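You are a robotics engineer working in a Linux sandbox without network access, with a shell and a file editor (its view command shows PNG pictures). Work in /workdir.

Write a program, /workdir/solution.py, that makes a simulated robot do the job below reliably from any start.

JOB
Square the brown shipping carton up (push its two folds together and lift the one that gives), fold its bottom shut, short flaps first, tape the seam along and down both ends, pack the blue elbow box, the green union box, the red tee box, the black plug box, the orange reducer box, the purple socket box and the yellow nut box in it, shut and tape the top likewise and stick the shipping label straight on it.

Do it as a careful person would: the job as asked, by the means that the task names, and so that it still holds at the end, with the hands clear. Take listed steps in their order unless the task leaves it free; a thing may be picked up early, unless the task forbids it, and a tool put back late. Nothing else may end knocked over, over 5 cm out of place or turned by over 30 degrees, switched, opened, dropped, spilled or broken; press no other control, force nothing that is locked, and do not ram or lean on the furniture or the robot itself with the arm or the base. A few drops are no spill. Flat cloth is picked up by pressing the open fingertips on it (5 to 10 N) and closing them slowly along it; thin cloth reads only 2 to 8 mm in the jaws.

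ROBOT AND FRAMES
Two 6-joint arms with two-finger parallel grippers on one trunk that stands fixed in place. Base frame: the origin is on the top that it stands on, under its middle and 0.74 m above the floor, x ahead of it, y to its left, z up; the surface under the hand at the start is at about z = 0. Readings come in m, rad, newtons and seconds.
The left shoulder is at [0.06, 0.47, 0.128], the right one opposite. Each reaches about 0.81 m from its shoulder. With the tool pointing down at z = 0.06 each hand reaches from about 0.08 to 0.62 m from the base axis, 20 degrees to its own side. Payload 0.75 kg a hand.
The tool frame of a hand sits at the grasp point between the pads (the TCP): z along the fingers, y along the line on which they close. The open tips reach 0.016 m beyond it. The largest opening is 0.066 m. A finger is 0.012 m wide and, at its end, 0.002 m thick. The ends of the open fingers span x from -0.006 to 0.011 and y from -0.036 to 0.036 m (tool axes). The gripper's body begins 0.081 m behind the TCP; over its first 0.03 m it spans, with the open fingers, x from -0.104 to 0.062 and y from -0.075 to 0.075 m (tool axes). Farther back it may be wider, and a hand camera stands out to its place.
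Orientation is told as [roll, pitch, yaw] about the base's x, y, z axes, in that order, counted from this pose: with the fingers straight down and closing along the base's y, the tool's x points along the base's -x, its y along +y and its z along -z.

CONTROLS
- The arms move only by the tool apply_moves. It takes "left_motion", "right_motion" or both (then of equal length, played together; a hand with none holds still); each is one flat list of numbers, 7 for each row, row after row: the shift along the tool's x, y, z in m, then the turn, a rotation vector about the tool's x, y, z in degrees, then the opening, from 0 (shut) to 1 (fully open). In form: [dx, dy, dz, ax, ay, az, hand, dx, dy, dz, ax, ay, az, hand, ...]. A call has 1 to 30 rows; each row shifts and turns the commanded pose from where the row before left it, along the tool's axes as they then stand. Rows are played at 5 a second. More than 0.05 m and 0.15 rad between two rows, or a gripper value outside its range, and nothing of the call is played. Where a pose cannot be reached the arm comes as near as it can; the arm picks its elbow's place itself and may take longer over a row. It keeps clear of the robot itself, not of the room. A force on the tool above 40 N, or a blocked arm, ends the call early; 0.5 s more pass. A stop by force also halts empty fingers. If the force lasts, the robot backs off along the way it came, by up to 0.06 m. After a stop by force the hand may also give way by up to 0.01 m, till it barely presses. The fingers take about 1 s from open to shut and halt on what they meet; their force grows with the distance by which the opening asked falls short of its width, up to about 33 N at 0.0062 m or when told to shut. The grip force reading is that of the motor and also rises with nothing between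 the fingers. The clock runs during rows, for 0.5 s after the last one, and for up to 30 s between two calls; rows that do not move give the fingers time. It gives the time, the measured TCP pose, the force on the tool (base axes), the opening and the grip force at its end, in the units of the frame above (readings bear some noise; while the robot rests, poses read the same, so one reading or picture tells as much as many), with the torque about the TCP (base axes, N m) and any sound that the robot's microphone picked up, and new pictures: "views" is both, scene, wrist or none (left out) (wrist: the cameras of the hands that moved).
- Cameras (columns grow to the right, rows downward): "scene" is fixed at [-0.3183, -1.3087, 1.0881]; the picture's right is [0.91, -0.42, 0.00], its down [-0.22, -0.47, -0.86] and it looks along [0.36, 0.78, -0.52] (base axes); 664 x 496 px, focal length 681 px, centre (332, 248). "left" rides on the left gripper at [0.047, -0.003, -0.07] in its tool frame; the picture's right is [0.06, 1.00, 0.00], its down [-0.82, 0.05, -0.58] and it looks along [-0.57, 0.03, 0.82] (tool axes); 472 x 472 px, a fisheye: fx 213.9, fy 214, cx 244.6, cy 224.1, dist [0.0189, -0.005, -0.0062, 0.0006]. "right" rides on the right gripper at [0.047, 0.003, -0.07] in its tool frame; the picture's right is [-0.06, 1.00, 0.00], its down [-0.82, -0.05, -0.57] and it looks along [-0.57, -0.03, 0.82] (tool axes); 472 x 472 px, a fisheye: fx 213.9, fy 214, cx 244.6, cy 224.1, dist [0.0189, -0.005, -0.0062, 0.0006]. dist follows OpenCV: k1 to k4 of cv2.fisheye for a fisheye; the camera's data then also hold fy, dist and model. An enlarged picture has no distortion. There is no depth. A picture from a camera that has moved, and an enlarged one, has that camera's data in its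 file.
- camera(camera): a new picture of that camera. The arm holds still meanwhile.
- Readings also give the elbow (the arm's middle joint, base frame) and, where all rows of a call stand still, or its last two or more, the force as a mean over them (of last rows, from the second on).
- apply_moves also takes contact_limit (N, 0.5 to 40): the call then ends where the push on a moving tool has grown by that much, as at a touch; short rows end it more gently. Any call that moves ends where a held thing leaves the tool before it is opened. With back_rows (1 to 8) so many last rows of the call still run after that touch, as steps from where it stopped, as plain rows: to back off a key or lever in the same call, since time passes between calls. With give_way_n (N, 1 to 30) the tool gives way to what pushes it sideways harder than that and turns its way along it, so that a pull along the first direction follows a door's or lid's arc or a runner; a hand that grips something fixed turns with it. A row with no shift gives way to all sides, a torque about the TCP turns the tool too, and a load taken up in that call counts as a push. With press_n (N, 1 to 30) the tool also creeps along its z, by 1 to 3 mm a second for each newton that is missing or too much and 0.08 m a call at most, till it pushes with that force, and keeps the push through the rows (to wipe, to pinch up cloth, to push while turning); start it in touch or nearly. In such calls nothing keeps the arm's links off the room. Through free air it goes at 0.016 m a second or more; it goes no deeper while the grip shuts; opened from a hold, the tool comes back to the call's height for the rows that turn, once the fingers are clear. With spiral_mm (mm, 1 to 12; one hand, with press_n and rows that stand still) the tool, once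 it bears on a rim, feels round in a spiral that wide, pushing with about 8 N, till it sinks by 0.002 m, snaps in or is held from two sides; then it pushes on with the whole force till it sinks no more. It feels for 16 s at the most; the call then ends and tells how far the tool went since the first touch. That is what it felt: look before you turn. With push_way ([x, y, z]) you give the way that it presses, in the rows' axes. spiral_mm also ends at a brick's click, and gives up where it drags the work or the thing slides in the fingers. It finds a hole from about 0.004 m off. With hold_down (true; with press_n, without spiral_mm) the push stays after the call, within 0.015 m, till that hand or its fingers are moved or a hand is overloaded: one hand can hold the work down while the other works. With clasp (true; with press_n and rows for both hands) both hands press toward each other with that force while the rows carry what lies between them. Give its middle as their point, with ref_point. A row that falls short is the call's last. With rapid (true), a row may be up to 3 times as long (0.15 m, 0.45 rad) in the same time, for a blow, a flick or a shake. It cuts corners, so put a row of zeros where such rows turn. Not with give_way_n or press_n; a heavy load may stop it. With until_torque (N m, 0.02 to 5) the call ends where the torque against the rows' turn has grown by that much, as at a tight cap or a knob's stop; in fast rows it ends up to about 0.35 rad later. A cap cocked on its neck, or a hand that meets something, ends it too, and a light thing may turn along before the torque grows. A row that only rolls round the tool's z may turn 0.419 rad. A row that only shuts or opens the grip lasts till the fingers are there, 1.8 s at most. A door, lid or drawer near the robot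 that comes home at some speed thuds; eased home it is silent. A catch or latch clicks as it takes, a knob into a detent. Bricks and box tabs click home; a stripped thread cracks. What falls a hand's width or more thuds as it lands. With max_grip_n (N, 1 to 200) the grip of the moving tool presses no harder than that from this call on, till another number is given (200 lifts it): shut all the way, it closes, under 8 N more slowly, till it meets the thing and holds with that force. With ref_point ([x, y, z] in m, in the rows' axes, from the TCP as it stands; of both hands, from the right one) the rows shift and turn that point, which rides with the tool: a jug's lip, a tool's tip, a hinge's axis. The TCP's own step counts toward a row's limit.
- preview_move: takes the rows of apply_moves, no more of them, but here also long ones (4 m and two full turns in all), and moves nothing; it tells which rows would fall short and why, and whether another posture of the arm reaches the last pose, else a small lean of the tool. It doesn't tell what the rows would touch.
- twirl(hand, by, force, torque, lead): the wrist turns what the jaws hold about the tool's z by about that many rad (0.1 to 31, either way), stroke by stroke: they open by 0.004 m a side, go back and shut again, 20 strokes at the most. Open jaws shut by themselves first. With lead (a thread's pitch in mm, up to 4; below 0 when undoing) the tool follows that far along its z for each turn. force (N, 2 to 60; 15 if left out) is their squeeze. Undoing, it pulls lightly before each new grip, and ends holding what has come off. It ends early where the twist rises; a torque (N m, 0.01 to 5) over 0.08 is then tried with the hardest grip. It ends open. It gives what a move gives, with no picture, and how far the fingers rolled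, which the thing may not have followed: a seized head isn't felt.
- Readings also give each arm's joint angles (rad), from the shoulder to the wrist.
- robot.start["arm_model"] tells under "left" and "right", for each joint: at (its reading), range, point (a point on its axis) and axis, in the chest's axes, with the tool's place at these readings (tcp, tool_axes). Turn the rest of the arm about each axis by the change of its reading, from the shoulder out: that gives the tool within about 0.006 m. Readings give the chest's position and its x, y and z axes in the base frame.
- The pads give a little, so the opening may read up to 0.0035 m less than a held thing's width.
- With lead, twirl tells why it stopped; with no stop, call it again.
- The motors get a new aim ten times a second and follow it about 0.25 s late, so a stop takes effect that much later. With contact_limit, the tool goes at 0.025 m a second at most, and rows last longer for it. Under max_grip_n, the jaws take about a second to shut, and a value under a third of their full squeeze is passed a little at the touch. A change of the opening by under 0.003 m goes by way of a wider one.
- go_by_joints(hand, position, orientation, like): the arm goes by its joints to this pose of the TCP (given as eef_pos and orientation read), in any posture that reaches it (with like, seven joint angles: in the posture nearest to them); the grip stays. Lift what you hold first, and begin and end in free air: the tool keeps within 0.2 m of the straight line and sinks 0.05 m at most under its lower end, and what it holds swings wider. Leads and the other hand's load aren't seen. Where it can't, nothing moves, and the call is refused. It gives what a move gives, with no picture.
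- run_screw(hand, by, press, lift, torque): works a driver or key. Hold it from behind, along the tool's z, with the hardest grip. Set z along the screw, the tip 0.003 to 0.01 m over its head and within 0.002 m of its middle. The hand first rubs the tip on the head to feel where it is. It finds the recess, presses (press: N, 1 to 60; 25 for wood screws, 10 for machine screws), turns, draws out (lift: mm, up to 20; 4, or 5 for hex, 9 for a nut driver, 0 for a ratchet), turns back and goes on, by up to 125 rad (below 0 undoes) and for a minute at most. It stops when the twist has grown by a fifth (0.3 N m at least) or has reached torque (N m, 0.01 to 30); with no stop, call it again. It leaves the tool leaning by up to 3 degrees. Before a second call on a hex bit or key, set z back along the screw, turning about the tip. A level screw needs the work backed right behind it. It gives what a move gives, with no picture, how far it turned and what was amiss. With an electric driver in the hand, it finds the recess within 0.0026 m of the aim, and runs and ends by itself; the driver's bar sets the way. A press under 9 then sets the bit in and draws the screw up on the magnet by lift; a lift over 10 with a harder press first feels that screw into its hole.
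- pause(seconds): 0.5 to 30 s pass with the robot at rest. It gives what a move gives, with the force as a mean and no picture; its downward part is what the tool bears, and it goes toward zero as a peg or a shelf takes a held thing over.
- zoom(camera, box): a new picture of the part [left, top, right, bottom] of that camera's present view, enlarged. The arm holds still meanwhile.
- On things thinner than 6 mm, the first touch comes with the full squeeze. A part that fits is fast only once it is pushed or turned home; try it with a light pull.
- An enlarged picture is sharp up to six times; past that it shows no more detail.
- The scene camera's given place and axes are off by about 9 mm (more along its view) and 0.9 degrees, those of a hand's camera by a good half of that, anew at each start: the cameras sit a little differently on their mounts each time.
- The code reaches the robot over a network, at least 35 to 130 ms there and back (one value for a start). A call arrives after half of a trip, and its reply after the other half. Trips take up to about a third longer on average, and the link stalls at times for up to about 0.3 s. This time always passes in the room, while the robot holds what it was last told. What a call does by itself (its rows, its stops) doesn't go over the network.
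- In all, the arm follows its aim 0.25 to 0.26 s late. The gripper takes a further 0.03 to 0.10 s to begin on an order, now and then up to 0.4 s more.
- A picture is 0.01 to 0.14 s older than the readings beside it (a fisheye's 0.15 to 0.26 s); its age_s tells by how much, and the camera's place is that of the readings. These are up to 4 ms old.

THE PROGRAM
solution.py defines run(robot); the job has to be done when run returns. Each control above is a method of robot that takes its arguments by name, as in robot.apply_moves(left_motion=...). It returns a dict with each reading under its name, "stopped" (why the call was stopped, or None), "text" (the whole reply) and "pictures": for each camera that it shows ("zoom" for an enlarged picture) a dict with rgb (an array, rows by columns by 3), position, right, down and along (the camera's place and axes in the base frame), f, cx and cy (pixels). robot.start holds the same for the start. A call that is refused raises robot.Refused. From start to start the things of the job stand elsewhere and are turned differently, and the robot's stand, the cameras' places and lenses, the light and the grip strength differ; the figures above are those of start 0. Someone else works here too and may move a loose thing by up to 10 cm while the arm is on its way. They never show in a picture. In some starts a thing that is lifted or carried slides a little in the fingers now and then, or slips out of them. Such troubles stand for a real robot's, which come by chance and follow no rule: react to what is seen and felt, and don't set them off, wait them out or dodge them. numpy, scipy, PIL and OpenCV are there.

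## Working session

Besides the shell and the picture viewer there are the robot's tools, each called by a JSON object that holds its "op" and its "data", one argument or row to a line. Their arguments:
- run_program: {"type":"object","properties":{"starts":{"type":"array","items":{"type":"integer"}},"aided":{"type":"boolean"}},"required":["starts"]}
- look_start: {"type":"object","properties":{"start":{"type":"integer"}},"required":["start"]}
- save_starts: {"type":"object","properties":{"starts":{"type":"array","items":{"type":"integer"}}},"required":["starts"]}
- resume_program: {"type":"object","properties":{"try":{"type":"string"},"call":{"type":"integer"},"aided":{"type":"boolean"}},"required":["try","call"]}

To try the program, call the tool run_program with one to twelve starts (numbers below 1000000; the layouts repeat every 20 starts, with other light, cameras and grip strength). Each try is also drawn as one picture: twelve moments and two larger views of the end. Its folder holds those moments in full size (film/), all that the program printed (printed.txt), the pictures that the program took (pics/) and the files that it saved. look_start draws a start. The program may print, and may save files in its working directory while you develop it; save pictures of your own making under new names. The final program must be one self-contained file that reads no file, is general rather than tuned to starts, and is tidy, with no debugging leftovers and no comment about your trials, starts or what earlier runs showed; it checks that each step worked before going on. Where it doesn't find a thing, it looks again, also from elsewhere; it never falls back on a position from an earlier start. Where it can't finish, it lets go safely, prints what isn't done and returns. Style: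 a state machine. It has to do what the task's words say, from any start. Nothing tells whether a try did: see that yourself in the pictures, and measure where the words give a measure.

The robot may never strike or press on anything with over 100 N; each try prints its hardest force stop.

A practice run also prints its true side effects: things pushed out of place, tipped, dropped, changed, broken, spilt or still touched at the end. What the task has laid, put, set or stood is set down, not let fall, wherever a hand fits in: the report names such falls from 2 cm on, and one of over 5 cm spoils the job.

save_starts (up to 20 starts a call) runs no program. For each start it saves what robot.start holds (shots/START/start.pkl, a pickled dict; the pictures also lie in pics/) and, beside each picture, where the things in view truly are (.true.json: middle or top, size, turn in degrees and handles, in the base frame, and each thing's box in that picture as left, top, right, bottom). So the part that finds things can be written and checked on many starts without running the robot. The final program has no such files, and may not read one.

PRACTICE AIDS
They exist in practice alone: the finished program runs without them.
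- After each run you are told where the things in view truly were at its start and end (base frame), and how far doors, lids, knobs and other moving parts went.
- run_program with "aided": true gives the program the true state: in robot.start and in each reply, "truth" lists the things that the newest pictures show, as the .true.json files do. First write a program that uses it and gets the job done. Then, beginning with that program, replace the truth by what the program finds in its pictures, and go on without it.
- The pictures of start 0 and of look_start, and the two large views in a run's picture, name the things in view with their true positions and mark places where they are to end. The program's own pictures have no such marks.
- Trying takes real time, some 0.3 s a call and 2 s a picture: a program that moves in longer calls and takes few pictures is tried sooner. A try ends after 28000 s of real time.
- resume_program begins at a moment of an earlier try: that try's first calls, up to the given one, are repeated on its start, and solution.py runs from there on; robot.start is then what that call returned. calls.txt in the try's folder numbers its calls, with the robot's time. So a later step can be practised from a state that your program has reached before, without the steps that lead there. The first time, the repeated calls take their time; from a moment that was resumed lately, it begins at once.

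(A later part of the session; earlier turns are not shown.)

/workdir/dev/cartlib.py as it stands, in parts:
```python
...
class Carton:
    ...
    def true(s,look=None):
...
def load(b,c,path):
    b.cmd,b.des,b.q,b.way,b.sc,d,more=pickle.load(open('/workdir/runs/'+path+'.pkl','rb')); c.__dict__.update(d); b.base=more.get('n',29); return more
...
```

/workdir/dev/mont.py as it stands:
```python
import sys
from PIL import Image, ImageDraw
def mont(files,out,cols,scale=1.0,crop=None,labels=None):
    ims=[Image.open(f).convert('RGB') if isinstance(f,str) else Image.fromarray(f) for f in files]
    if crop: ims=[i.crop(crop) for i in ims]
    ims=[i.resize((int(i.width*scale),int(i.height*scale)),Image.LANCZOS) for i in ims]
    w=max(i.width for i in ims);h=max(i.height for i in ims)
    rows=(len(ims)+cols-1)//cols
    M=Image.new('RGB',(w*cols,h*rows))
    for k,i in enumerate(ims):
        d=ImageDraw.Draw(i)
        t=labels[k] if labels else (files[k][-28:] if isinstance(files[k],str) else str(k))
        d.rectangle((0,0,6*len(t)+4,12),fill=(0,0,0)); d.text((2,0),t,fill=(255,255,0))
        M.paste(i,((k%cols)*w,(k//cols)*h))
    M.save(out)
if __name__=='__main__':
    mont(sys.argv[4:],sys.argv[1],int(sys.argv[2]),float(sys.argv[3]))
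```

```bash
cd /workdir; cat dev/cartlib.py
```

```text
import os,copy
from scipy.optimize import least_squares
PRE='brown shipping carton'
def corners(a):
    d=np.array([np.cos(a),0,np.sin(a)]); A=np.array([-0.11,0,0.002]); B=-A*[1,0,-1]
    return A,B,B+0.15*d,A+0.15*d
def cmodel(a):
    A,B,C,Dd=corners(a); v=np.array([0,1.,0]); M={}
    for n,(p,q,h) in dict(front=(A,B,.0505),right=(B,C,.047),back=(C,Dd,.0505),left=(Dd,A,.047)).items():
        t=unit(q-p); out=np.array([t[2],0,-t[0]]); m=(p+q)/2+0.002*out
        M[f' {n} top flap','pivot']=m+h*v; M[f' {n} bottom flap','pivot']=m-h*v; M[f' {n} wall','centre']=m
    M['','centre']=np.zeros(3); M[' inside','top']=np.array([0,-0.044,0.077])
    M[' right wall','pivot']=B; M[' left wall','pivot']=Dd; M[' back wall','pivot']=C
    return M
class Carton:
    def __init__(s,b): s.b=b; s.R=None; s.a=2*D; s.flap={}
    def true(s,look=None):
        T=s.b.truth(s.b.r.camera(camera=look)) if look else s.b.truth()
        for n,t in T.items():
            if n.endswith('wall'): s.a=(180-t['now'] if 'back' in n else t['now'])*D
            if n.endswith('flap'): s.flap[n[22:-5]]=t['now']
        M=cmodel(s.a); L=[(m,np.array(T[PRE+n][k])) for (n,k),m in M.items() if PRE+n in T]
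        if s.R is None: s.R=Rz(T[PRE]['yaw']*D); s.p=np.array(T[PRE]['centre'])
        if len(L)<2: return s
        X,Y=np.array([l[0] for l in L]),np.array([l[1] for l in L])
        def res(w):
            R=rv(w[:3])@s.R; e=[*((X@R.T+w[3:]-Y).ravel()/0.0007),*w[:3]]
            if PRE in T: c=T[PRE]; e+=[(np.degrees(np.arccos(np.clip(R[2,2],-1,1)))-c['tilt'])/0.5*(c['tilt']>3),np.hypot(R[0,0],R[1,0])*np.sin(np.arctan2(R[1,0],R[0,0])-c['yaw']*D)/0.006]
            return e
        r=least_squares(res,np.r_[0,0,0,s.p]); s.R=rv(r.x[:3])@s.R; s.p=r.x[3:]; s.fit=(len(L),round(float(np.abs(r.fun).max()),1)); return s
    def w(s,P): return s.p+s.R@P
    def cs(s): return [s.w(c) for c in corners(s.a)]
    def mid(s): return np.mean(s.cs(),0)
    def log(s,tag='',look=None):
        s.true(look); b=s.b; T=b.truth()
        b.say(tag,'#%d'%b.r._n,'mid',(s.mid()*1000).round().astype(int),'u%.0f/%.0f'%(np.degrees(np.arctan2(s.R[1,0],s.R[0,0])),np.degrees(np.arcsin(s.R[2,0]))),'v',s.R[:,1].round(2),'a%.0f'%(s.a/D),' '.join('%s%s%d'%(n[22],n.split()[4][0].upper(),t['now']) for n,t in sorted(T.items()) if n.endswith('flap') and abs(t['now'])>1.5),'|',' '.join('%s%s F%s'%(h[0],(b.err(h)*1000).round().astype(int),np.round(b.last[h+'_contact_force']).astype(int)) for h in SIDE),b.last['stopped'] or '')
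def save(b,c,name,**more):
    n=b.r._n+getattr(b,'base',0); more['n']=n-1; pickle.dump((b.cmd,b.des,b.q,b.way,b.sc,{k:v for k,v in c.__dict__.items() if k!='b'},more),open(name+'.pkl','wb')); b.say('SAVED',name,n-1)
def load(b,c,path):
    b.cmd,b.des,b.q,b.way,b.sc,d,more=pickle.load(open('/workdir/runs/'+path+'.pkl','rb')); c.__dict__.update(d); b.base=more.get('n',29); return more
FLIP=np.diag([-1.,-1,1])
def best(h,poses):
    out=[]
    for F in (np.eye(3),FLIP):
        for w in (0,1):
            q=ik(h,poses[0][0],poses[0][1]@F)
            if q is None: continue
            if w: q=ik(h,poses[0][0],poses[0][1]@F,q+[0,0,0,np.pi*(1 if q[3]<0 else -1),-2*q[4],np.pi*(1 if q[5]<0 else -1)])
            q0=q; m=9
            for p,R in poses:
                n=ik(h,p,R@F,q)
                if n is None or np.abs(n-q).max()>1.5: m=-9; break
                q=n; m=min(m,margin(q),abs(q[4])+0.1)
            out.append((m,F,q0))
    return max(out,key=lambda t:t[0])
def aim(az,pitch): return np.array([np.cos(az*D)*np.cos(pitch*D),np.sin(az*D)*np.cos(pitch*D),-np.sin(pitch*D)])
def square(b,c):
    c.true('scene'); u=c.R[:,0]*[1,1,0]; A,B,C,_=[p*[1,1,0] for p in c.cs()]
    RL,RR=tipR(u,35*D,-u),tipR(-u,35*D,-u)
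    b.mv(left=[(None,None,0)],right=[(None,None,0)])
    b.hop('left',tip(A-0.015*u+0.08*Z,RL),RL); b.hop('right',tip(C+0.025*u+0.08*Z,RR),RR)
    b.mv(left=[(tip(A-0.012*u+0.02*Z,RL),),(tip(A-0.012*u-0.002*Z,RL),)],right=[(tip(C+0.03*u+0.02*Z,RR),),(tip(C+0.03*u-0.005*Z,RR),)])
    z0=b.err('right')[2]-0.005
    for hz in (0.007,0.009,0.005):
        b.mv(right=[(tip(C+0.03*u+0.025*Z,RR),),(tip(C+0.03*u+(z0+hz)*Z,RR),)])
        for d,z in ((-0.005,0),(-0.015,0.0),(-0.02,0.015),(-0.026,0.025),(-0.032,0.035),(-0.04,0.045)):
            b.mv(right=[(tip(C+d*u+(z0+hz+z)*Z,RR),)],step=0.005)
            if c.true().a>8*D: break
        if c.a>8*D: break
        b.mv(right=[(tip(C-0.01*u+(z0+hz)*Z,RR),),(tip(C+0.03*u+(z0+hz)*Z,RR),)],step=0.01)
    c.log('pop'); B=c.cs()[1]*[1,1,0]
    arc=lambda a,r=0.14:(tip(B+r*(np.cos(a*D)*u+np.sin(a*D)*Z),RR),)
    b.mv(right=[arc(a) for a in (30,45,60,75,80)],step=0.01); c.log('up')
    return u,B,RL,RR,arc
def standup(b,c,az=-61,to=(0.295,0.0,0)):
    u,v=c.R[:,0],c.R[:,1]; A,B,C,Dd=c.cs(); G=Dd+0.085*u-0.095*v+0.002*Z
    z=unit(unit(u+v)*np.cos(8*D)-Z*np.sin(8*D)); R=frame(z,Z); Rf=frame(unit(u+v),Z)
    m=(A+C)/2; E=m*[1,1,0]+0.127*v; g=G-E; d=az*D-np.arctan2(u[1],u[0])
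    E1=np.array(to)-Rz(d)@v*m[2]
    path=[(G-0.07*z,R),(G,R)]
    for k in range(1,10):
        t=k/9; Q=Rz(d*t)@rv(-u*t*np.pi/2); Rk=R@rv(rlog(R.T@Rf)*min(1,t*3))
        path.append((E+(E1-E)*t+0.02*Z+Q@g,Q@Rk))
    m,F,q=best('left',path); b.say('margin',m,F[0,0],q); path=[(p,R@F) for p,R in path]
    b.mv(left=[(None,None,0.8)])
    b.hop('left',path[0][0]+0.09*Z,path[0][1],q); c.log('hop'); b.mv(left=path[:2]); c.log('in')
    b.mv(left=[(None,None,0),(None,None,0)]); c.log('pinch %.4f'%b.last['left_width']); assert b.last['left_width']>0.001
    b.mv(left=path[2:]); c.log('hang','scene')
    p,R=path[-1]; b.mv(left=[(p-0.022*Z,)],step=0.01); c.log('down')
    b.mv(left=[(None,None,0.7),(None,None,0.7),(p-0.07*R[:,2]+0.03*Z,)]); c.log('stands','scene')
class End:
    def __init__(s,m,e1,h,zh,pitch=40,side=1):
        k=1 if h=='left' else -1; s.s=k*e1; s.w=side*np.cross(Z,s.s); s.O=m*[1,1,0]-0.112*s.s-0.077*s.w+zh*Z; s.F=np.eye(3); s.p=pitch*D; s.yaw=0
    def P(s,x): return s.O+x[0]*s.s+x[1]*s.w+x[2]*Z
    def pose(s,x,psi,g,which=1):
        z=s.s*np.cos(s.p)-Z*np.sin(s.p); n=s.s*np.sin(s.p)+Z*np.cos(s.p); y=-s.w*np.cos(psi*D)+n*np.sin(psi*D); z,y=Rz(s.yaw*D)@z,Rz(s.yaw*D)@y
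        return (s.P(x)-0.016*z+which*y*(g/2+0.0015),frame(z,y)@s.F,g/0.066)
def arcpt(f,r,off): return r*np.sin(f*D)-off*np.cos(f*D),r*np.cos(f*D)+off*np.sin(f*D)
def hinge(c,n,end=-1):
    A,B,C,Dd=c.cs(); p,q,h=dict(front=(A,B,.0505),right=(B,C,.047),back=(C,Dd,.0505),left=(Dd,A,.047))[n]
    t=unit(q-p); m=(p+q)/2+end*h*c.R[:,1]; i=np.cross(Z,t); i=unit(i*np.sign(i@(c.mid()-m)))
    return m,i,t
def fpt(H,f,r,off=0.004): return H[0]+r*(np.sin(f*D)*H[1]+np.cos(f*D)*Z)+off*(-np.cos(f*D)*H[1]+np.sin(f*D)*Z)
def yawto(b,c,name,az,to,h='left'):
    H=hinge(c,name); c0=c.mid()*[1,1,0]; d=(az*D-np.arctan2(c.R[1,0],c.R[0,0])+np.pi)%(2*np.pi)-np.pi
    P=fpt(H,c.flap.get(name+' bottom',0)*0,0.052,0); R=frame(-Z,H[1]); path=[]
    for t in np.linspace(0,1,8): Q=Rz(d*t); path.append((c0+(np.array(to)-c0)*t+Q@(P-c0),Q@R))
    m,F,q=best(h,path); path=[(p,R@F) for p,R in path]
    b.mv(**{h:[(None,None,0.6)]}); b.hop(h,P+0.07*Z,path[0][1],q)
    b.mv(**{h:[path[0],(None,None,0),(None,None,0)]+[(p+0.006*Z,R) for p,R in path]+[path[-1],(None,None,0.6),(None,None,0.6),(path[-1][0]+0.07*Z,)]}); c.log('yawed','scene')
def overfold(b,c,u,B,RL,top=49):
    T0=b.pose('left')[0]+0.016*RL[:,2]; r=(B-T0)@u
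    def L(t): return (tip(T0+r*(1-np.cos(t*D))*u+r*np.sin(t*D)*Z,RL),)
    b.mv(left=[L(t) for t in np.linspace(5,top,10)],step=0.012); b.last=b.r.pause(seconds=25); c.log('over')
    b.mv(left=[L(t) for t in np.linspace(top,0,10)],step=0.012)
    b.mv(right=[(b.des['right'][0]+0.08*u,)],left=[(b.des['left'][0]-0.03*u+0.08*Z,),(b.des['left'][0]+0.03*u+0.23*Z,)],step=0.025); c.log('free','scene')
def pass1(b,c,zh=0.174,e=0.012):
    m=c.mid(); e1=unit(c.R[:,0]*[1,1,0]); E={h:End(m,e1,h,zh,45) for h in SIDE}; E['right'].yaw=-10; E['left'].yaw=-20; E['left'].p=50*D
    def short(h,f,off=0.005,up=0): s,z=arcpt(f,0.058,off); return E[h].pose((s,0.077-e,z+up),0,0.0)
    b.mv(left=[(None,None,0)],right=[(None,None,0)])
    for h in SIDE:
        mg,E[h].F,q=best(h,[p[:2] for p in [short(h,0,0.025,0.025),short(h,0),short(h,90)]]); b.say(h,mg); b.hop(h,*short(h,0,0.025,0.025)[:2],q)
    b.mv(**{h:[short(h,0,0.025)] for h in SIDE})
    for fs in ((0,15,30),(45,60),(75,92)):
        b.mv(**{h:[short(h,f) for f in fs] for h in SIDE},step=0.01); c.log(fs[-1],'scene' if fs[-1]==92 else None)
    b.mv(**{h:[short(h,f) for f in (70,45)]+[short(h,10,0.01,0.02)] for h in SIDE},step=0.015); c.log('back')
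def straddle(b,c,zh=0.174):
    m=c.mid(); e1=unit(c.R[:,0]*[1,1,0]); E={h:End(m,e1,h,zh,38,-1) for h in SIDE}; G=0.066; PS={'left':22,'right':52}; W={'left':0.046,'right':0.028}
    def short(h,f,off=0.004,dw=0): s,z=arcpt(f,0.055,off); return E[h].pose((s,W[h]+dw,z),PS[h],G)
    sB=0.055+0.069*np.sin(52*D)*np.sin(38*D)
    def long_(h,f,psi,g,r=0.044): w,z=arcpt(f,r,0.003); return E[h].pose((sB,w,z+0.0037),psi,g,-1)
    for h in SIDE:
        pre=E[h].pose((-0.01,W[h],0.062),PS[h],G)
        mg,E[h].F,q=best(h,[p[:2] for p in [pre,short(h,95)]]); b.say(h,mg,E[h].F[0,0])
        b.mv(**{h:[(None,None,1)]}); b.hop(h,*E[h].pose((-0.01,W[h],0.062),PS[h],G)[:2],q)
    b.mv(**{h:[short(h,f) for f in (35,50,65,80,97)] for h in SIDE},step=0.01); c.log('down','scene')
    b.mv(**{h:[short(h,97,dw=0.026)] for h in SIDE},step=0.006); c.log('dw')
    b.mv(right=[short('right',97,dw=0.044)],step=0.006); c.log('R44')
    for f,psi,g in ((58,25,0.055),(75,5,0.05),(95,-10,0.05)):
        b.mv(right=[long_('right',f,psi,g)],step=0.01); c.log('R%d'%f)
    b.mv(left=[short('left',97,dw=0.005),E['left'].pose((0.005,0.046,0.075),22,G)],right=[long_('right',60,0,0.05),E['right'].pose((0.0,0.01,0.09),0,0.05,-1)],step=0.015); c.log('off','scene')
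def longs(b,c,zh=0.1777):
    m=c.mid()*[1,1,0]; e1=unit(c.R[:,0]*[1,1,0]); e2=np.cross(Z,e1); W={'left':-e2,'right':e2}
    R={h:frame(unit(W[h]+0.6*e1*SIDE[h])*np.cos(42*D)-Z*np.sin(42*D),e1) for h in SIDE}
    at=lambda h,w,z:(tip(m+(w-0.077)*W[h]+(zh+z)*Z,R[h]),R[h],0)
    lf=lambda h,f,off=0.003:at(h,*arcpt(f,0.055,off))
    b.mv(left=[(None,None,0)],right=[(None,None,0)])
    for h in SIDE:
        mg,F,q=best(h,[at(h,-0.03,0.1)[:2],lf(h,90)[:2]]); R[h]=R[h]@F; b.say(mg); b.hop(h,*at(h,-0.03,0.1)[:2],q)
    b.mv(left=[at('left',-0.03,0.055),lf('left',0,0.006)],right=[at('right',-0.03,-0.015),at('right',-0.001,-0.015)],step=0.015); c.log('brace','scene')
    for fs in ((15,30),(45,60),(75,90)):
        b.mv(left=[lf('left',f) for f in fs],step=0.008); c.log(fs[-1])
    b.mv(right=[at('right',-0.025,-0.015),at('right',-0.02,0.05)]+[lf('right',f) for f in (30,45,60,75,90)],step=0.012); c.log('both')
    b.mv(**{h:[lf(h,100)] for h in SIDE}); b.last=b.r.pause(seconds=15); c.log('press','scene')
    b.mv(**{h:[lf(h,70),lf(h,45),at(h,0.01,0.1)] for h in SIDE},step=0.015); c.log('off','scene')
def branch(h,poses):
    out=[]; q=ik(h,*poses[0][:2])
    if q is None: return -9,None
    for q0 in (q,ik(h,*poses[0][:2],q+[0,0,0,np.pi*(1 if q[3]<0 else -1),-2*q[4],np.pi*(1 if q[5]<0 else -1)])):
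        k=q0; m=9
        for P in poses:
            n=ik(h,*P[:2],k)
            if n is None or np.abs(n-k).max()>1.5: m=-9; break
            k=n; m=min(m,margin(k),abs(k[4])+0.1)
        out.append((m,q0))
    return max(out,key=lambda t:t[0])
def turnover(b,c,to,az1,zc=0.10,sq=0.010,pt=44):
    m=c.mid()*[1,1,0]; az0=np.degrees(np.arctan2(c.R[1,0],c.R[0,0])); hi=np.array([0.31,-0.04,0.23]); to=np.array(to)
    def pose(h,f,rho,M,az,pitch,roll,gap):
        e1=aim(az,0); s=e1*SIDE[h]; z=s*np.cos(pitch*D)-Z*np.sin(pitch*D); n=s*np.sin(pitch*D)+Z*np.cos(pitch*D)
        R=rv(e1*rho*D)@frame(z,np.cross(z,n))@Rz((roll*SIDE[h]+f)*D)
        return (tip(M-s*(0.114+gap+0.006*np.sin(pitch*D)),R),R,1)
    def key(k):
        K=[(m+(zc+0.05)*Z,az0,pt,0,0.035),(m+zc*Z,az0,pt,0,0.02),(m+zc*Z,az0,pt,0,-sq),(m+(zc+0.09)*Z,az0,pt,0,-sq)]
        K+=[(m+(zc+0.09)*Z+(hi-m-(zc+0.09)*Z)*t,az0+(-85-az0)*t,pt*u,0,-sq) for t,u in ((0.3,1),(0.6,1),(1,0.9),(1,0.45),(1,0))]
        K+=[(hi,-85,0,k*r,-sq) for r in range(20,181,20)]
        T=to+(0.18-zc+0.06)*Z
        K+=[(hi+(T-hi)*t,-85+(az1+85)*t,pt*u,k*180,-sq) for t,u in ((0,0.45),(0,0.9),(0.4,1),(0.7,1),(1,1))]
        return K+[(to+(0.18-zc-0.004)*Z,az1,pt,k*180,-sq),(to+(0.18-zc)*Z,az1,pt,k*180,0.015),(to+(0.18-zc+0.06)*Z,az1,pt,k*180,0.03)]
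    opts=[]
    for k in (1,-1):
        o={}
        for h in SIDE:
            L=[]
            for f in (0,180):
                for rho in (0,20,-20,35,-35,50,-50):
                    P=[pose(h,f,rho,*x) for x in key(k)]; mg,q=branch(h,P); L.append((min(mg,0.25)-abs(rho)*0.001,f,rho,q,P))
            b.say(k,h,[(round(float(l[0]),2),l[1],l[2]) for l in L if l[0]>0]); o[h]=max(L,key=lambda l:l[0])
        opts.append(o)
    o=max(opts,key=lambda o:min(v[0] for v in o.values())); P={h:o[h][4] for h in SIDE}
    b.mv(left=[(None,None,1)],right=[(None,None,1)])
    for h in SIDE: b.hop2(h,P[h][0][0]+0.08*Z,P[h][0][1],o[h][3]); b.say(b.q[h])
    for i,j,cam in ((0,2,None),(2,3,'scene'),(3,4,None),(4,9,'scene'),(9,13,'scene'),(13,18,'scene'),(18,23,'scene'),(23,24,None),(24,26,'scene')):
        b.mv(**{h:P[h][i:j] for h in SIDE},step=0.012); c.log(j,cam)
def sidehands(b,c,zh,pitch=55):
    m=c.mid()*[1,1,0]; e1=unit(c.R[:,0]*[1,1,0]); e2=np.cross(Z,e1)
    R={h:frame(unit(e1*SIDE[h]-0.35*e2*SIDE[h])*np.cos(pitch*D)-Z*np.sin(pitch*D),e2*SIDE[h]) for h in SIDE}
    at=lambda h,w,z:(tip(m+(0.077-w)*e2*SIDE[h]+(zh+z)*Z,R[h]),R[h],0)
    return R,at
def splay(b,c,top=85,zh=0.1025):
    R,at=sidehands(b,c,zh); lf=lambda h,f,off=-0.003:at(h,*arcpt(f,0.055,off))
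    b.mv(left=[(None,None,0)],right=[(None,None,0)])
    for h in SIDE: mg,q=branch(h,[at(h,0.025,0.11),lf(h,-top)]); b.say(mg,q); b.hop2(h,*at(h,0.025,0.11)[:2],q)
    b.mv(**{h:[at(h,0.02,0.055),lf(h,0)] for h in SIDE}); c.log('in','scene')
    for fs in ((-15,-30),(-45,-60),(-75,-top)): b.mv(**{h:[lf(h,f) for f in fs] for h in SIDE},step=0.01); c.log(fs[-1])
    b.last=b.r.pause(seconds=10); c.log('held','scene')
    b.mv(**{h:[lf(h,-60),lf(h,-35),at(h,-0.02,0.12)] for h in SIDE},step=0.012); c.log('off','scene')
def pack(b,c,name,s,w,layer,box):
    m=c.mid()*[1,1,0]; e1=unit(c.R[:,0]*[1,1,0]); e2=np.cross(Z,e1); k=np.sign(w)
    Rp=frame(-Z,np.cross(-Z,k*e2)); P=m+s*e1+(w-0.008*k)*e2+(0.037+0.008+0.005+0.036*layer)*Z
    ax=aim(box['yaw'],0); O=[]
    for sg in (1,-1):
        R=frame(-Z,np.cross(-Z,sg*ax)); G=np.array(box['centre'])*[1,1,0]-0.008*sg*ax+0.037*Z; q=ik('left',G+0.08*Z,R); O.append((min(margin(q),0.15)-0.01*abs(q[5]-ik('left',P,Rp)[5]),G,R,q))
    _,G,R,q=max(O,key=lambda o:o[0])
    b.mv(left=[(None,None,1)]); q=ik('left',G+0.12*Z,R); mid=0.3*b.q['left']+0.7*q; pm,Rm=fk('left',mid); b.jgo('left',[ik('left',pm*[1,1,0]+0.22*Z,Rm,mid),q]); b.mv(left=[(G+0.03*Z,),(G,),(None,None,0),(None,None,0),(G+0.1*Z,)]); wd=b.last['left_width']
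    U=(m+0.235*Z,rv(np.cross(unit((P-shoulder('left'))*[1,1,0]),Z)*20*D)@Rp)
    up=ik('left',*U); mid=0.7*b.q['left']+0.3*up; pm,Rm=fk('left',mid); b.jgo('left',[ik('left',pm*[1,1,0]+0.24*Z,Rm,mid),up])
    b.mv(left=[(P*[1,1,0]+0.15*Z,Rp),(P+0.03*Z,)]); c.log('above %.4f'%wd); b.mv(left=[(P,)],step=0.012); c.log('down','scene')
    o=(wd+0.012)/0.066; b.mv(left=[(None,None,o),(None,None,o),(P*[1,1,0]+0.15*Z,),U]); T=b.truth(b.r.camera(camera='left'))
    if name in T: d=np.array(T[name]['centre'])-c.mid()*[1,1,0]; b.say(name,'s%.0f w%.0f z%.0f'%(d@e1*1000,d@e2*1000,d[2]*1000),T[name]['yaw'],T[name]['tilt'])
    c.true()
def unsplay(b,c,top=40,zh=0.1025):
    R,at=sidehands(b,c,zh); lf=lambda h,f,off=0.004:at(h,*arcpt(f,0.06,off))
    b.mv(left=[(None,None,0)],right=[(None,None,0)])
    for h in SIDE: mg,q=branch(h,[at(h,-0.08,0.1),lf(h,top)]); b.say(mg,q); b.hop2(h,*at(h,-0.08,0.11)[:2],q)
    b.mv(**{h:[at(h,-0.08,0.035)] for h in SIDE}); c.log('out','scene')
    for fs in ((-45,-30,-15,0),(12,top)): b.mv(**{h:[lf(h,f) for f in fs] for h in SIDE},step=0.01); c.log(fs[-1])
    b.mv(**{h:[lf(h,5),lf(h,-15),at(h,-0.035,0.13)] for h in SIDE},step=0.012); c.log('off','scene')
```

```bash
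cd /workdir; cat dev/gunlib.py; echo ------; cat dev/e22.py; echo -----; cat dev/e28.py; echo -----; cat dev/e29.py; echo ----; cat dev/e30.py
```

```text
ROLLER=np.array([0.1415,-0.0495,0]); GRIP=np.array([-0.05,-0.017,0])
def gunpose(g,Gexp):
    from scipy.optimize import least_squares
    h=np.array(g['handles'][0])-g['centre']
    def res(w):
        G=rv(w)@Gexp
        ext=np.abs(G[2])@np.array(g['size'])
        return [*((G@[-0.093,-0.017,0]-h)/0.0005),(np.degrees(np.arccos(G[2,2]))-g['tilt'])/0.3,(ext-(g['foot_top_z'][1]-g['foot_top_z'][0]))/0.0005,
            np.hypot(G[0,0],G[1,0])*np.sin(np.arctan2(G[1,0],G[0,0])-g['yaw']*D)/0.005,*(w/0.3),w@Gexp[:,0]/0.02]
    return np.array(g['centre']),rv(least_squares(res,np.zeros(3)).x)@Gexp
class Gun:
    def __init__(s,b): s.b=b; s.Rt=R0.copy(); s.t=R0.T@(ROLLER-GRIP)
    def true(s):
        g=s.b.truth().get('red tape gun'); p,R=s.b.pose('right')
        c,G=gunpose(g,R@s.Rt); return c+G@ROLLER,G
    def learn(s):
        P,G=s.true(); p,R=s.b.pose('right'); s.Rt=R.T@G; s.t=R.T@(P-p)
    def at(s,P,G):
        R=G@s.Rt.T; return (np.asarray(P)-R@s.t,R)
    def log(s,tag,U):
        b=s.b
        try: P,G=s.true(); x=(P.round(4),np.degrees(rlog(G@U.T)).round(1))
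        except Exception: x=None
        b.say(tag,'#%d'%b.r._n,x,(b.err('right')*1000).round(),b.last['right_width'],b.last['right_contact_force'],[l for l in b.last['text'].split('\n') if 'sound' in l or 'hear' in l],[n for n in b.truth() if 'tape' in n and 'gun' not in n])
    def pick(s,yawfix=-5,g=None):
        b=s.b; g=g or b.truth(b.r.camera(camera='scene'))['red tape gun']; G=Rz((g['yaw']+yawfix)*D); c=np.array([*g['centre'][:2],0.029])
        R=G@R0; P=c+Rz(g['yaw']*D)@GRIP
        b.hop('right',P+0.1*Z,R)
        b.mv(right=[(P+0.05*Z,R,0.7),(P,R,0.7),(P,R,0),(P,R,0)])
        b.mv(right=[(P+0.03*Z,R),(P+0.1*Z,Rx(35*D)@Ry(10*D)@R)],step=0.02)
U=np.column_stack([-Z,[1,0,0],[0,-1,0]])

def Ut(t,fwd=0): return rv(np.cross(Z,t)*fwd*D)@np.column_stack([-Z,-t,np.cross(Z,t)])
def holdpose(m,e1,s,f,dz=0,r=0.055,pitch=40,zh=0.1777):
    w,z=arcpt(f,r,0.003); R=frame(e1*np.cos(pitch*D)-Z*np.sin(pitch*D),np.cross(Z,e1))
    return (tip(m+(s-0.112)*e1+(zh+z+dz+0.004)*Z,R),R,min(1,(2*(0.077-w)-0.003)/0.066))
def glog(b,c,g,tag):
    c.true(); m=c.mid()*[1,1,0]; e1=unit(c.R[:,0]*[1,1,0]); e2=np.cross(Z,e1)
    try: P,G=g.true(); x='s%.0f w%.0f z%.0f'%((P-m)@e1*1000,(P-m)@e2*1000,P[2]*1000),np.degrees(np.array([e1,e2,Z])@rlog(G@Ut(-e1).T)).round()
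    except Exception: x=None
    T=b.truth()
    b.say(tag,'#%d'%b.r._n,(c.mid()*1000).round(),'u%.0f'%np.degrees(np.arctan2(e1[1],e1[0])),[c.flap.get(k) for k in ('front bottom','back bottom')],x,'r',(b.err('right')*1000).round(),'w%.1f'%(b.last['right_width']*1000),'l',(b.err('left')*1000).round(),[l for l in b.last['text'].split('\n') if not l.startswith(('left','right','chest','time'))],[n for n in T if 'tape' in n and 'gun' not in n])

def lookat(C,P,up=Z):
    a=unit(np.asarray(P)-C); y=unit(np.cross(a,up)); dn=np.cross(a,y); z=0.82*a-0.57*dn; R=frame(z,y)
    return np.asarray(C)-R@[0.047,0,-0.07],R
def pickB(b,g,centre,yaw,lam=25):
    G=Rz(yaw*D); grip=np.array([-0.053,-0.017,0]); P=np.array([*centre[:2],0.029])+G@grip; R=G@Ry(lam*D)@R0@FLIP
    q=ik('right',P,R); q[5]=np.clip(q[5],-2.99,2.99); sg=np.sign(q[5]); R1=fk('right',q)[1]; b.say('pick q',q,np.degrees(rlog(R1@R.T)))
    g.Rt=R.T@G; g.t=R.T@G@(ROLLER-grip); R=R1
    b.mv(right=[(None,None,0.7)]); b.hop('right',P-0.1*R[:,2],R,q)
    b.mv(right=[(P-0.04*R[:,2],R,0.7),(P,R,0.7),(P,R,0),(P,R,0)]); LOAD['right']=0.35
    Rr=max((rv(G[:,0]*k*40*D)@Ry(8*D)@R for k in (1,-1)),key=lambda M:margin(ik('right',P+0.06*Z,M,q))*(sg*ik('right',P+0.06*Z,M,q)[5]>0))
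    g.way=[(P+0.15*Z,Rr),(P+0.06*Z,Rr),(P+0.004*Z,R)]; g.qup=ik('right',*g.way[0],q)
    b.mv(right=g.way[::-1],step=0.015)
def stroke(b,c,g,top):
    m=c.mid()*[1,1,0]; e1=unit(c.R[:,0]*[1,1,0]); e2=np.cross(Z,e1); t=-e1; zt=top+0.012
    def go(*P,step=0.008):
        b.mv(right=[g.at(m+s*e1+(zt+z)*Z,Ut(t,f)) for s,z,f in P],step=step,turn=0.07); glog(b,c,g,P[-1])
    b.hop2('right',*g.at(m+0.19*e1+(zt+0.06)*Z,Ut(t)),np.array([0.6,0,2,0,-0.7,0])); b.say(b.q['right'])
    H=lambda f,dz=0:holdpose(m,e1,0.11,f,dz,pitch=60,zh=top-0.002)
    b.mv(left=[(None,None,1)]); b.hop('left',*H(51,0.05)[:2])
    b.mv(left=[H(51,0.01),H(51),H(70),H(90),H(90,-0.012)],step=0.008); c.log('held','scene'); glog(b,c,g,'hover'); g.learn()
    go((0.16,0,0),(0.15,-0.052,0),step=0.02); g.learn(); save(b,c,'pre',g=(g.Rt,g.t,g.way,g.qup))
    go((0.126,-0.052,0),(0.104,-0.052,0)); go((0.106,-0.02,0)); go((0.112,-0.006,0)); go((0.112,0.003,0),(0.10,0,0),(0.075,-0.012,0)); b.zm(m+0.1*e1+(top-0.03)*Z,0.1)
    b.mv(left=[H(90,0.02),H(90,0.05)],step=0.02)
    A=m+0.02*e1+0.058*e2+top*Z; R=frame(aim(-100,45),e1); mg,F,q=best('left',[(tip(A+0.06*Z+0.04*e2,R),R),(tip(A,R),R)]); R=R@F
    b.hop('left',tip(A+0.06*Z+0.06*e2,R),R,q); b.mv(left=[(None,None,0)])
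    go((-0.08,-0.012,0))
    b.mv(left=[(tip(A+0.02*Z,R),),(tip(A-0.014*Z,R),)],step=0.012); c.log('anchor','scene'); save(b,c,'anchor',g=(g.Rt,g.t,g.way,g.qup))
    go((-0.105,-0.012,15)); go((-0.114,-0.008,35)); go((-0.116,-0.012,50)); go((-0.114,-0.03,58)); go((-0.112,-0.07,58))
    for f in (50,42,34,26):
        go((-0.112,-0.07,f))
        if 'snap' in b.last['text']: break
    go((-0.16,-0.06,40),(-0.16,0.04,20),(-0.05,0.1,0),step=0.02)
    b.mv(left=[(tip(A+0.06*Z,R),)]); b.hop('left',*lookat(np.array([0.3,0.28,0.28]),m-0.114*e1+(top-0.13)*Z))
    cam=b.r.camera(camera='left')['pictures']['left']; zoom_at(b,'left',cam,m-0.114*e1+(top-0.02)*Z,0.1)
def putback(b,g):
    b.hop2('right',*g.way[0],g.qup); b.mv(right=g.way[1:],step=0.015); LOAD['right']=0; p,R=g.way[-1]
    b.mv(right=[(p-0.004*Z,),(None,None,0.7),(None,None,0.7),(p-0.1*R[:,2],)],step=0.02); b.hop('right',np.array([0.3,-0.36,0.25]),R0)
------
def run(robot):
    b=Bot2(robot); c=Carton(b); more=load(b,c,'045_start4/anchor'); g=Gun(b); g.Rt,g.t,g.way,g.qup=more['g']; LOAD['right']=0.35; c.log('','scene'); top=0.1797
    m=c.mid()*[1,1,0]; e1=unit(c.R[:,0]*[1,1,0]); e2=np.cross(Z,e1); t=-e1; zt=top+0.012
    def go(*P,step=0.008):
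        b.mv(right=[g.at(m+s*e1+(zt+z)*Z,Ut(t,f)) for s,z,f in P],step=step,turn=0.07); glog(b,c,g,P[-1])
    go((-0.105,-0.012,12)); go((-0.12,-0.011,18)); go((-0.127,-0.013,28)); go((-0.125,-0.016,42)); go((-0.116,-0.022,55)); go((-0.11,-0.04,56)); go((-0.11,-0.07,56))
    for f in (50,42,34,26):
        go((-0.11,-0.07,f))
        if 'snap' in b.last['text']: break
    go((-0.16,-0.06,40),(-0.16,0.04,20),(-0.05,0.1,0),step=0.02)
    b.hop2('right',*g.way[0],g.qup)
    b.mv(left=[(b.des['left'][0]+0.07*Z,)],step=0.015); b.hop('left',*lookat(np.array([0.3,0.28,0.28]),m-0.114*e1+(top-0.13)*Z))
    cam=b.r.camera(camera='left')['pictures']['left']; zoom_at(b,'left',cam,m-0.114*e1+(top-0.02)*Z,0.1)
    putback(b,g); b.zm(c.mid()+0.05*Z,0.15); c.log('end','scene'); save(b,c,'taped')
-----
def llog(b,tag,P=None,cam='scene'):
    r=b.r.camera(camera='left'); zoom_at(b,'left',r['pictures']['left'],P,0.09); L=b.truth(r).get('shipping label') or b.truth().get('shipping label')
    b.say(tag,'#%d'%b.r._n,L and (L['centre'],L['yaw'],L['tilt'],L['foot_top_z']),(b.err('right')*1000).round(),(b.err('left')*1000).round(),b.last['right_width'],[l for l in b.last['text'].split('\n') if not l.startswith(('left','right','chest','time'))])
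def run(robot):
    b=Bot2(robot); c=Carton(b); load(b,c,'046_start4/taped'); c.log('','scene')
    d=aim(32,0); E=np.array([0.102,-0.268,0.075])-0.057*d; pt=25; z=aim(17,pt); R=frame(z,Z); G=E+0.016*d
    path=[(tip(G-0.05*d+0.06*Z,R),R),(tip(G-0.035*d,R),R),(tip(G,R),R)]
    R=R@FLIP; q=ik('right',path[0][0],R); b.say(q)
    b.mv(left=[(None,None,1)]); b.hop2('left',*lookat(np.array([0.13,0.04,0.27]),E-0.1*Z),b.q['left'])
    b.mv(right=[(None,None,0.5)]); b.jgo('right',[ik('right',np.array([0.2,-0.36,0.27]),R0),ik('right',tip(G-0.02*d+0.15*Z,R),R,q)])
    b.mv(right=[(p,R) for p,_ in path[:2]]); llog(b,'pre',E); b.r.camera(camera='right')
    b.mv(right=[(path[2][0],),(None,None,0),(None,None,0)],step=0.01); llog(b,'pinched',E); b.r.camera(camera='right'); save(b,c,'pinched'); assert np.linalg.norm(b.err('right'))<0.015
    for k,(x,h) in enumerate(((-0.005,0.015),(-0.02,0.03),(-0.04,0.05),(-0.04,0.09),(0,0.15))):
        b.mv(right=[(tip(G+x*d+h*Z,R),)],step=0.008); llog(b,k,E+h*Z+0.03*d)
    b.r.camera(camera='right'); save(b,c,'peeled')
-----
def llog(b,tag,P=None,cam='scene'):
    r=b.r.camera(camera='left'); zoom_at(b,'left',r['pictures']['left'],P,0.09); L=b.truth(r).get('shipping label') or b.truth().get('shipping label')
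    b.say(tag,'#%d'%b.r._n,L and (L['centre'],L['yaw'],L['tilt'],L['foot_top_z']),(b.err('right')*1000).round(),(b.err('left')*1000).round(),b.last['right_width'],[l for l in b.last['text'].split('\n') if not l.startswith(('left','right','chest','time'))])
def run(robot):
    b=Bot2(robot); c=Carton(b); load(b,c,'055_start4/peeled'); c.log('','scene'); top=0.1797
    m=c.mid()*[1,1,0]; e1=unit(c.R[:,0]*[1,1,0]); e2=np.cross(Z,e1); az=np.degrees(np.arctan2(-e1[1],-e1[0])); C=m+0.034*e2+top*Z
    R=frame(aim(az-15+3,25),Z)@FLIP; at=lambda s,z:(tip(C+s*e1+z*Z,R),R)
    b.hop2('left',*lookat(np.array([0.45,0.17,0.3]),C-0.08*Z),b.q['left'])
    q=ik('right',*at(0.03,0.12),np.array([0.5,0,1.6,-2,-1.2,0])); b.say(q); p,R1=b.des['right'][:2]
    b.mv(right=[(p+0.08*Z,)]); b.jgo('right',[np.array([1.3,-0.3,1.6,-1.3,0.3,0.5]),np.array([0.6,-0.1,1.5,-1.8,-0.9,0.2]),q]); llog(b,'hover',C+0.04*Z)
    for s,z in ((0.022,0.07),(0.036,0.045),(0.045,0.02),(0.047,0.008)):
        b.mv(right=[at(s,z)],step=0.01); llog(b,z,C+0.02*Z)
    save(b,c,'laid')
    b.mv(right=[(at(0.047,0.016)[0],None,0.25),(None,None,0.25),(None,None,0.25)]); llog(b,'open',C+0.02*Z)
    b.mv(right=[at(0.07,0.018)],step=0.008); llog(b,'back',C+0.02*Z)
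    b.mv(right=[at(0.11,0.03)],step=0.008); llog(b,'back',C+0.02*Z)
    b.mv(right=[at(0.11,0.1)]); llog(b,'up',C+0.02*Z); save(b,c,'released')
----
def llog(b,tag,P=None,cam='scene'):
    r=b.r.camera(camera='left'); zoom_at(b,'left',r['pictures']['left'],P,0.09); L=b.truth(r).get('shipping label') or b.truth().get('shipping label')
    b.say(tag,'#%d'%b.r._n,L and (L['centre'],L['yaw'],L['tilt'],L['foot_top_z']),(b.err('right')*1000).round(),(b.err('left')*1000).round(),b.last['right_width'],[l for l in b.last['text'].split('\n') if not l.startswith(('left','right','chest','time'))])
def llog(b,tag,P):
    r=b.r.camera(camera='scene'); b.zm(P,0.09); L=b.truth(r).get('shipping label') or b.truth().get('shipping label')
    b.say(tag,'#%d'%b.r._n,L and (L['centre'],L['yaw'],L['tilt'],L['foot_top_z']),(b.err('right')*1000).round(),(b.err('left')*1000).round(),b.last['right_contact_force'],[l for l in b.last['text'].split('\n') if not l.startswith(('left','right','chest','time'))])
def run(robot):
    b=Bot2(robot); c=Carton(b); load(b,c,'056_start4/laid'); c.log('','scene'); top=0.1797
    m=c.mid()*[1,1,0]; e1=unit(c.R[:,0]*[1,1,0]); e2=np.cross(Z,e1); az=np.degrees(np.arctan2(-e1[1],-e1[0])); C=m+0.034*e2+top*Z
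    R=frame(aim(az-15+3,25),Z)@FLIP; at=lambda s,z:(tip(C+s*e1+z*Z,R),R)
    RL=frame(aim(az-180-20,60),e2); L=lambda s,z,w=0:(tip(C+s*e1+w*e2+z*Z,RL),RL,0.3)
    b.mv(left=[(None,None,0.3)]); b.hop2('left',*L(-0.045,0.06)[:2],b.q['left'])
    b.mv(left=[L(-0.045,0.02),L(-0.045,-0.006)],step=0.01); llog(b,'far',C)
    b.mv(left=[L(-0.045,0.02),L(-0.005,0.02),L(-0.005,-0.008)],step=0.01); llog(b,'mid',C)
    b.mv(right=[(at(0.047,0.012)[0],None,0.25),(None,None,0.25),(None,None,0.25)]); llog(b,'open',C)
    b.mv(right=[at(0.07,0.012)],step=0.006); llog(b,'back',C)
    b.mv(right=[at(0.1,0.012)],step=0.008); llog(b,'back',C)
    b.mv(right=[at(0.13,0.06)]); llog(b,'up',C); save(b,c,'released')
    b.mv(left=[L(-0.005,0.025),L(0.04,0.03),L(0.04,-0.006)],step=0.01); llog(b,'near',C)
    b.mv(left=[L(0.04,0.03),L(-0.05,0.1)]); b.hop2('right',np.array([0.3,-0.38,0.3]),frame(aim(40,30),Z)@FLIP,b.q['right']); llog(b,'end',C)
    b.last=b.r.pause(seconds=10); llog(b,'end',C)
```

```bash
cd /workdir; grep -n "def tipR" -A3 dev/base.py; grep -n "def tip(" -A2 dev/base.py; grep -n "def zoom_at" -A12 dev/base.py; grep -n "def zm" -A6 dev/base.py; cat dev/e16.py; cat dev/v.sh dev/l.sh; ls runs | tail -20; ls runs/057_start4; du -sh runs; df -h /workdir | tail -1
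```

```text
167:def tipR(lean_dir,lean,ydir):
168-    return frame(-Z*np.cos(lean)+unit(lean_dir)*np.sin(lean),ydir)
169-def tip(P,R): return P-R[:,2]*0.016
170-def _brief(s,tag=''):
169:def tip(P,R): return P-R[:,2]*0.016
170-def _brief(s,tag=''):
171-    T=s.truth(); c=T.get('brown shipping carton')
61:def zoom_at(b,camname,cam,P,half):
62-    u=project(cam,P)[0]; H,W=cam['rgb'].shape[:2]
63-    d=np.linalg.norm(np.asarray(P)-cam['position']); r=cam['f']*half/d; rw=r*W/H
64-    box=[max(0,u[0]-rw),max(0,u[1]-r),min(W,u[0]+rw),min(H,u[1]+r)]
65-    return b.r.zoom(camera=camname,box=[int(round(x)) for x in box])['pictures']['zoom']
66-UP,FORE,HAND=np.hypot(0.0596,0.3),0.3,0.1997
67-BEND=np.arctan2(0.0596,0.3)
68-SIDE={'left':1,'right':-1}
69-LO=np.array([-3.054,-1.815,0.035,-3.054,-1.832,-3.054]); HI=np.array([3.054,1.2217,3.106,3.054,2.199,3.054])
70-def shoulder(h): return np.array([0.06,0.47*SIDE[h],0.128])
71-def q_read(h,q7):
72-    q=np.array(q7,float)[[0,1,3,4,5,6]]
73-    if h=='left': q[[0,3,5]]*=-1
166:    def zm(s,P,half): return zoom_at(s,'scene',s.sc,P,half)
167-def tipR(lean_dir,lean,ydir):
168-    return frame(-Z*np.cos(lean)+unit(lean_dir)*np.sin(lean),ydir)
169-def tip(P,R): return P-R[:,2]*0.016
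170-def _brief(s,tag=''):
171-    T=s.truth(); c=T.get('brown shipping carton')
172-    s.say(tag,'t%.1f'%s.last['time_s'],' '.join('%s e%s F%s'%(h[0],(s.err(h)*1000).round().astype(int),np.round(s.last[h+'_contact_force']).astype(int)) for h in SIDE),c and (c['centre'],c['yaw'],c['tilt']),[t['now'] for n,t in sorted(T.items()) if n.endswith('wall')][-1:])
def run(robot):
    b=Bot2(robot); c=Carton(b); load(b,c,'032_start4/short'); c.log('','scene')
    straddle(b,c); longs(b,c); save(b,c,'long')
#!/bin/bash
# usage: v.sh cols scale sedrange [glob] : montage of last run's pics + log
R=$(ls -d /workdir/runs/* | sort -V | tail -1)
python3 /workdir/dev/mont.py /workdir/tmp/m1.png $1 $2 $(ls $R/pics/${4:-*}.png | grep -v /000_ | sed -n "$3")
#!/bin/bash
# l.sh cols scale sedrange [glob]: last run's log + montage
R=$(ls -d /workdir/runs/* | sort -V | tail -1); basename $R; sed 's/array//g' $R/log.txt | cut -c1-${W:-190}; /workdir/dev/v.sh ${1:-4} ${2:-0.7} ${3:-1,20p} "$4" 2>/dev/null
038_start4
039_start4
040_start4
041_start4
042_start4
043_start4
044_start4
045_start4
046_start4
047_start4
048_start4
049_start4
050_start4
051_start4
052_start4
053_start4
054_start4
055_start4
056_start4
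057_start4
calls.txt
film
film.png
log.txt
pics
printed.txt
released.pkl
solution.py
532M	runs
/dev/vda        252G  2.0G   80G   3% /
```

```bash
cd /workdir; python3 -c "
import pickle,json
s=pickle.load(open('shots/4/start.pkl','rb'))
print([k for k in s]); print(s['text'][:1500])
for c,p in s['pictures'].items(): print(c,{k:(v if k!='rgb' else v.shape) for k,v in p.items()})
"; ls shots/4 shots/4/pics; python3 -c "
import json
for t in json.load(open('/workdir/shots/4/pics/000_scene.true.json')): print(t)" | cut -c1-330 | head -40
```

```text
['stopped', 'text', 'time_s', 'left_eef_pos', 'left_orientation', 'left_contact_force', 'left_ft_torque', 'left_width', 'left_grasp_force', 'left_joint angles', 'left_elbow', 'right_eef_pos', 'right_orientation', 'right_contact_force', 'right_ft_torque', 'right_width', 'right_grasp_force', 'right_joint angles', 'right_elbow', 'chest position', 'chest axes', 'pictures', 'arm_model']
time_s: 0.0
left_eef_pos: [0.3744, 0.4597, 0.2747]
left_orientation: [0.002, 0.01, -0.002]
left_contact_force: [-0.3, 0.2, -0.1]
left_ft_torque: [0.02, -0.04, -0.04]
left_width: 0.0661
left_grasp_force: 0.0
left_joint angles: [0.033, -0.131, 0.0, 1.564, -0.002, 1.719, 0.031]
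left_elbow: [0.0823, 0.4704, 0.4338]
right_eef_pos: [0.3959, -0.4701, 0.2044]
right_orientation: [-0.002, 0.009, 0.004]
right_contact_force: [0.8, -0.1, 0.4]
right_ft_torque: [0.01, 0.06, -0.03]
right_width: 0.066
right_grasp_force: 0.0
right_joint angles: [0.0, -0.068, 0.0, 1.73, -0.002, 1.491, -0.003]
right_elbow: [0.1005, -0.4693, 0.4328]
chest position: [0.0002, -0.0001, 0.128]
chest axes: [[1.0, 0.0, 0.0], [0.0, 1.0, 0.0], [0.0, 0.0, 1.0]]
scene {'position': array([-0.0291, -0.6189,  0.8868]), 'right': array([ 0.8853, -0.4651,  0.    ]), 'down': array([-0.3425, -0.6519, -0.6766]), 'along': array([ 0.3147,  0.599 , -0.7363]), 'f': 542.1, 'cx': 332.0, 'cy': 248.0, 'age_s': 0.035, 'rgb': (496, 664, 3)}
right {'position': array([ 0.351 , -0.468 ,  0.2745]), 'right': array([ 0.0564,  0.9984, -0.0035]), 'down': array([ 0.8216, -0.0444,  0.5683]), 'along': array([ 0.5673, -0.0349, -0.8227]), 'f': 213.9, 'cx': 244.6, 'cy': 224.1, 'fy': 214.0, 'dist': array([ 0.0189, -0.005 , -0.0062,  0.0006]), 'model': 'fisheye', 'age_s': 0.2, 'rgb': (472, 472, 3)}
left {'position': array([0.3272, 0.4569, 0.3446]), 'right': array([-0.0593,  0.9983,  0.0021]), 'down': array([0.8219, 0.0477, 0.5676]), 'along': array([ 0.5665,  0.0353, -0.8233]), 'f': 213.9, 'cx': 244.6, 'cy': 224.1, 'fy': 214.0, 'dist': array([ 0.0189, -0.005 , -0.0062,  0.0006]), 'model': 'fisheye', 'age_s': 0.217, 'rgb': (472, 472, 3)}
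shots/4:
pics
start.pkl

shots/4/pics:
000_left.json
000_left.png
000_left.true.json
000_right.json
000_right.png
000_right.true.json
000_scene.json
000_scene.png
000_scene.true.json
time_s
things
```

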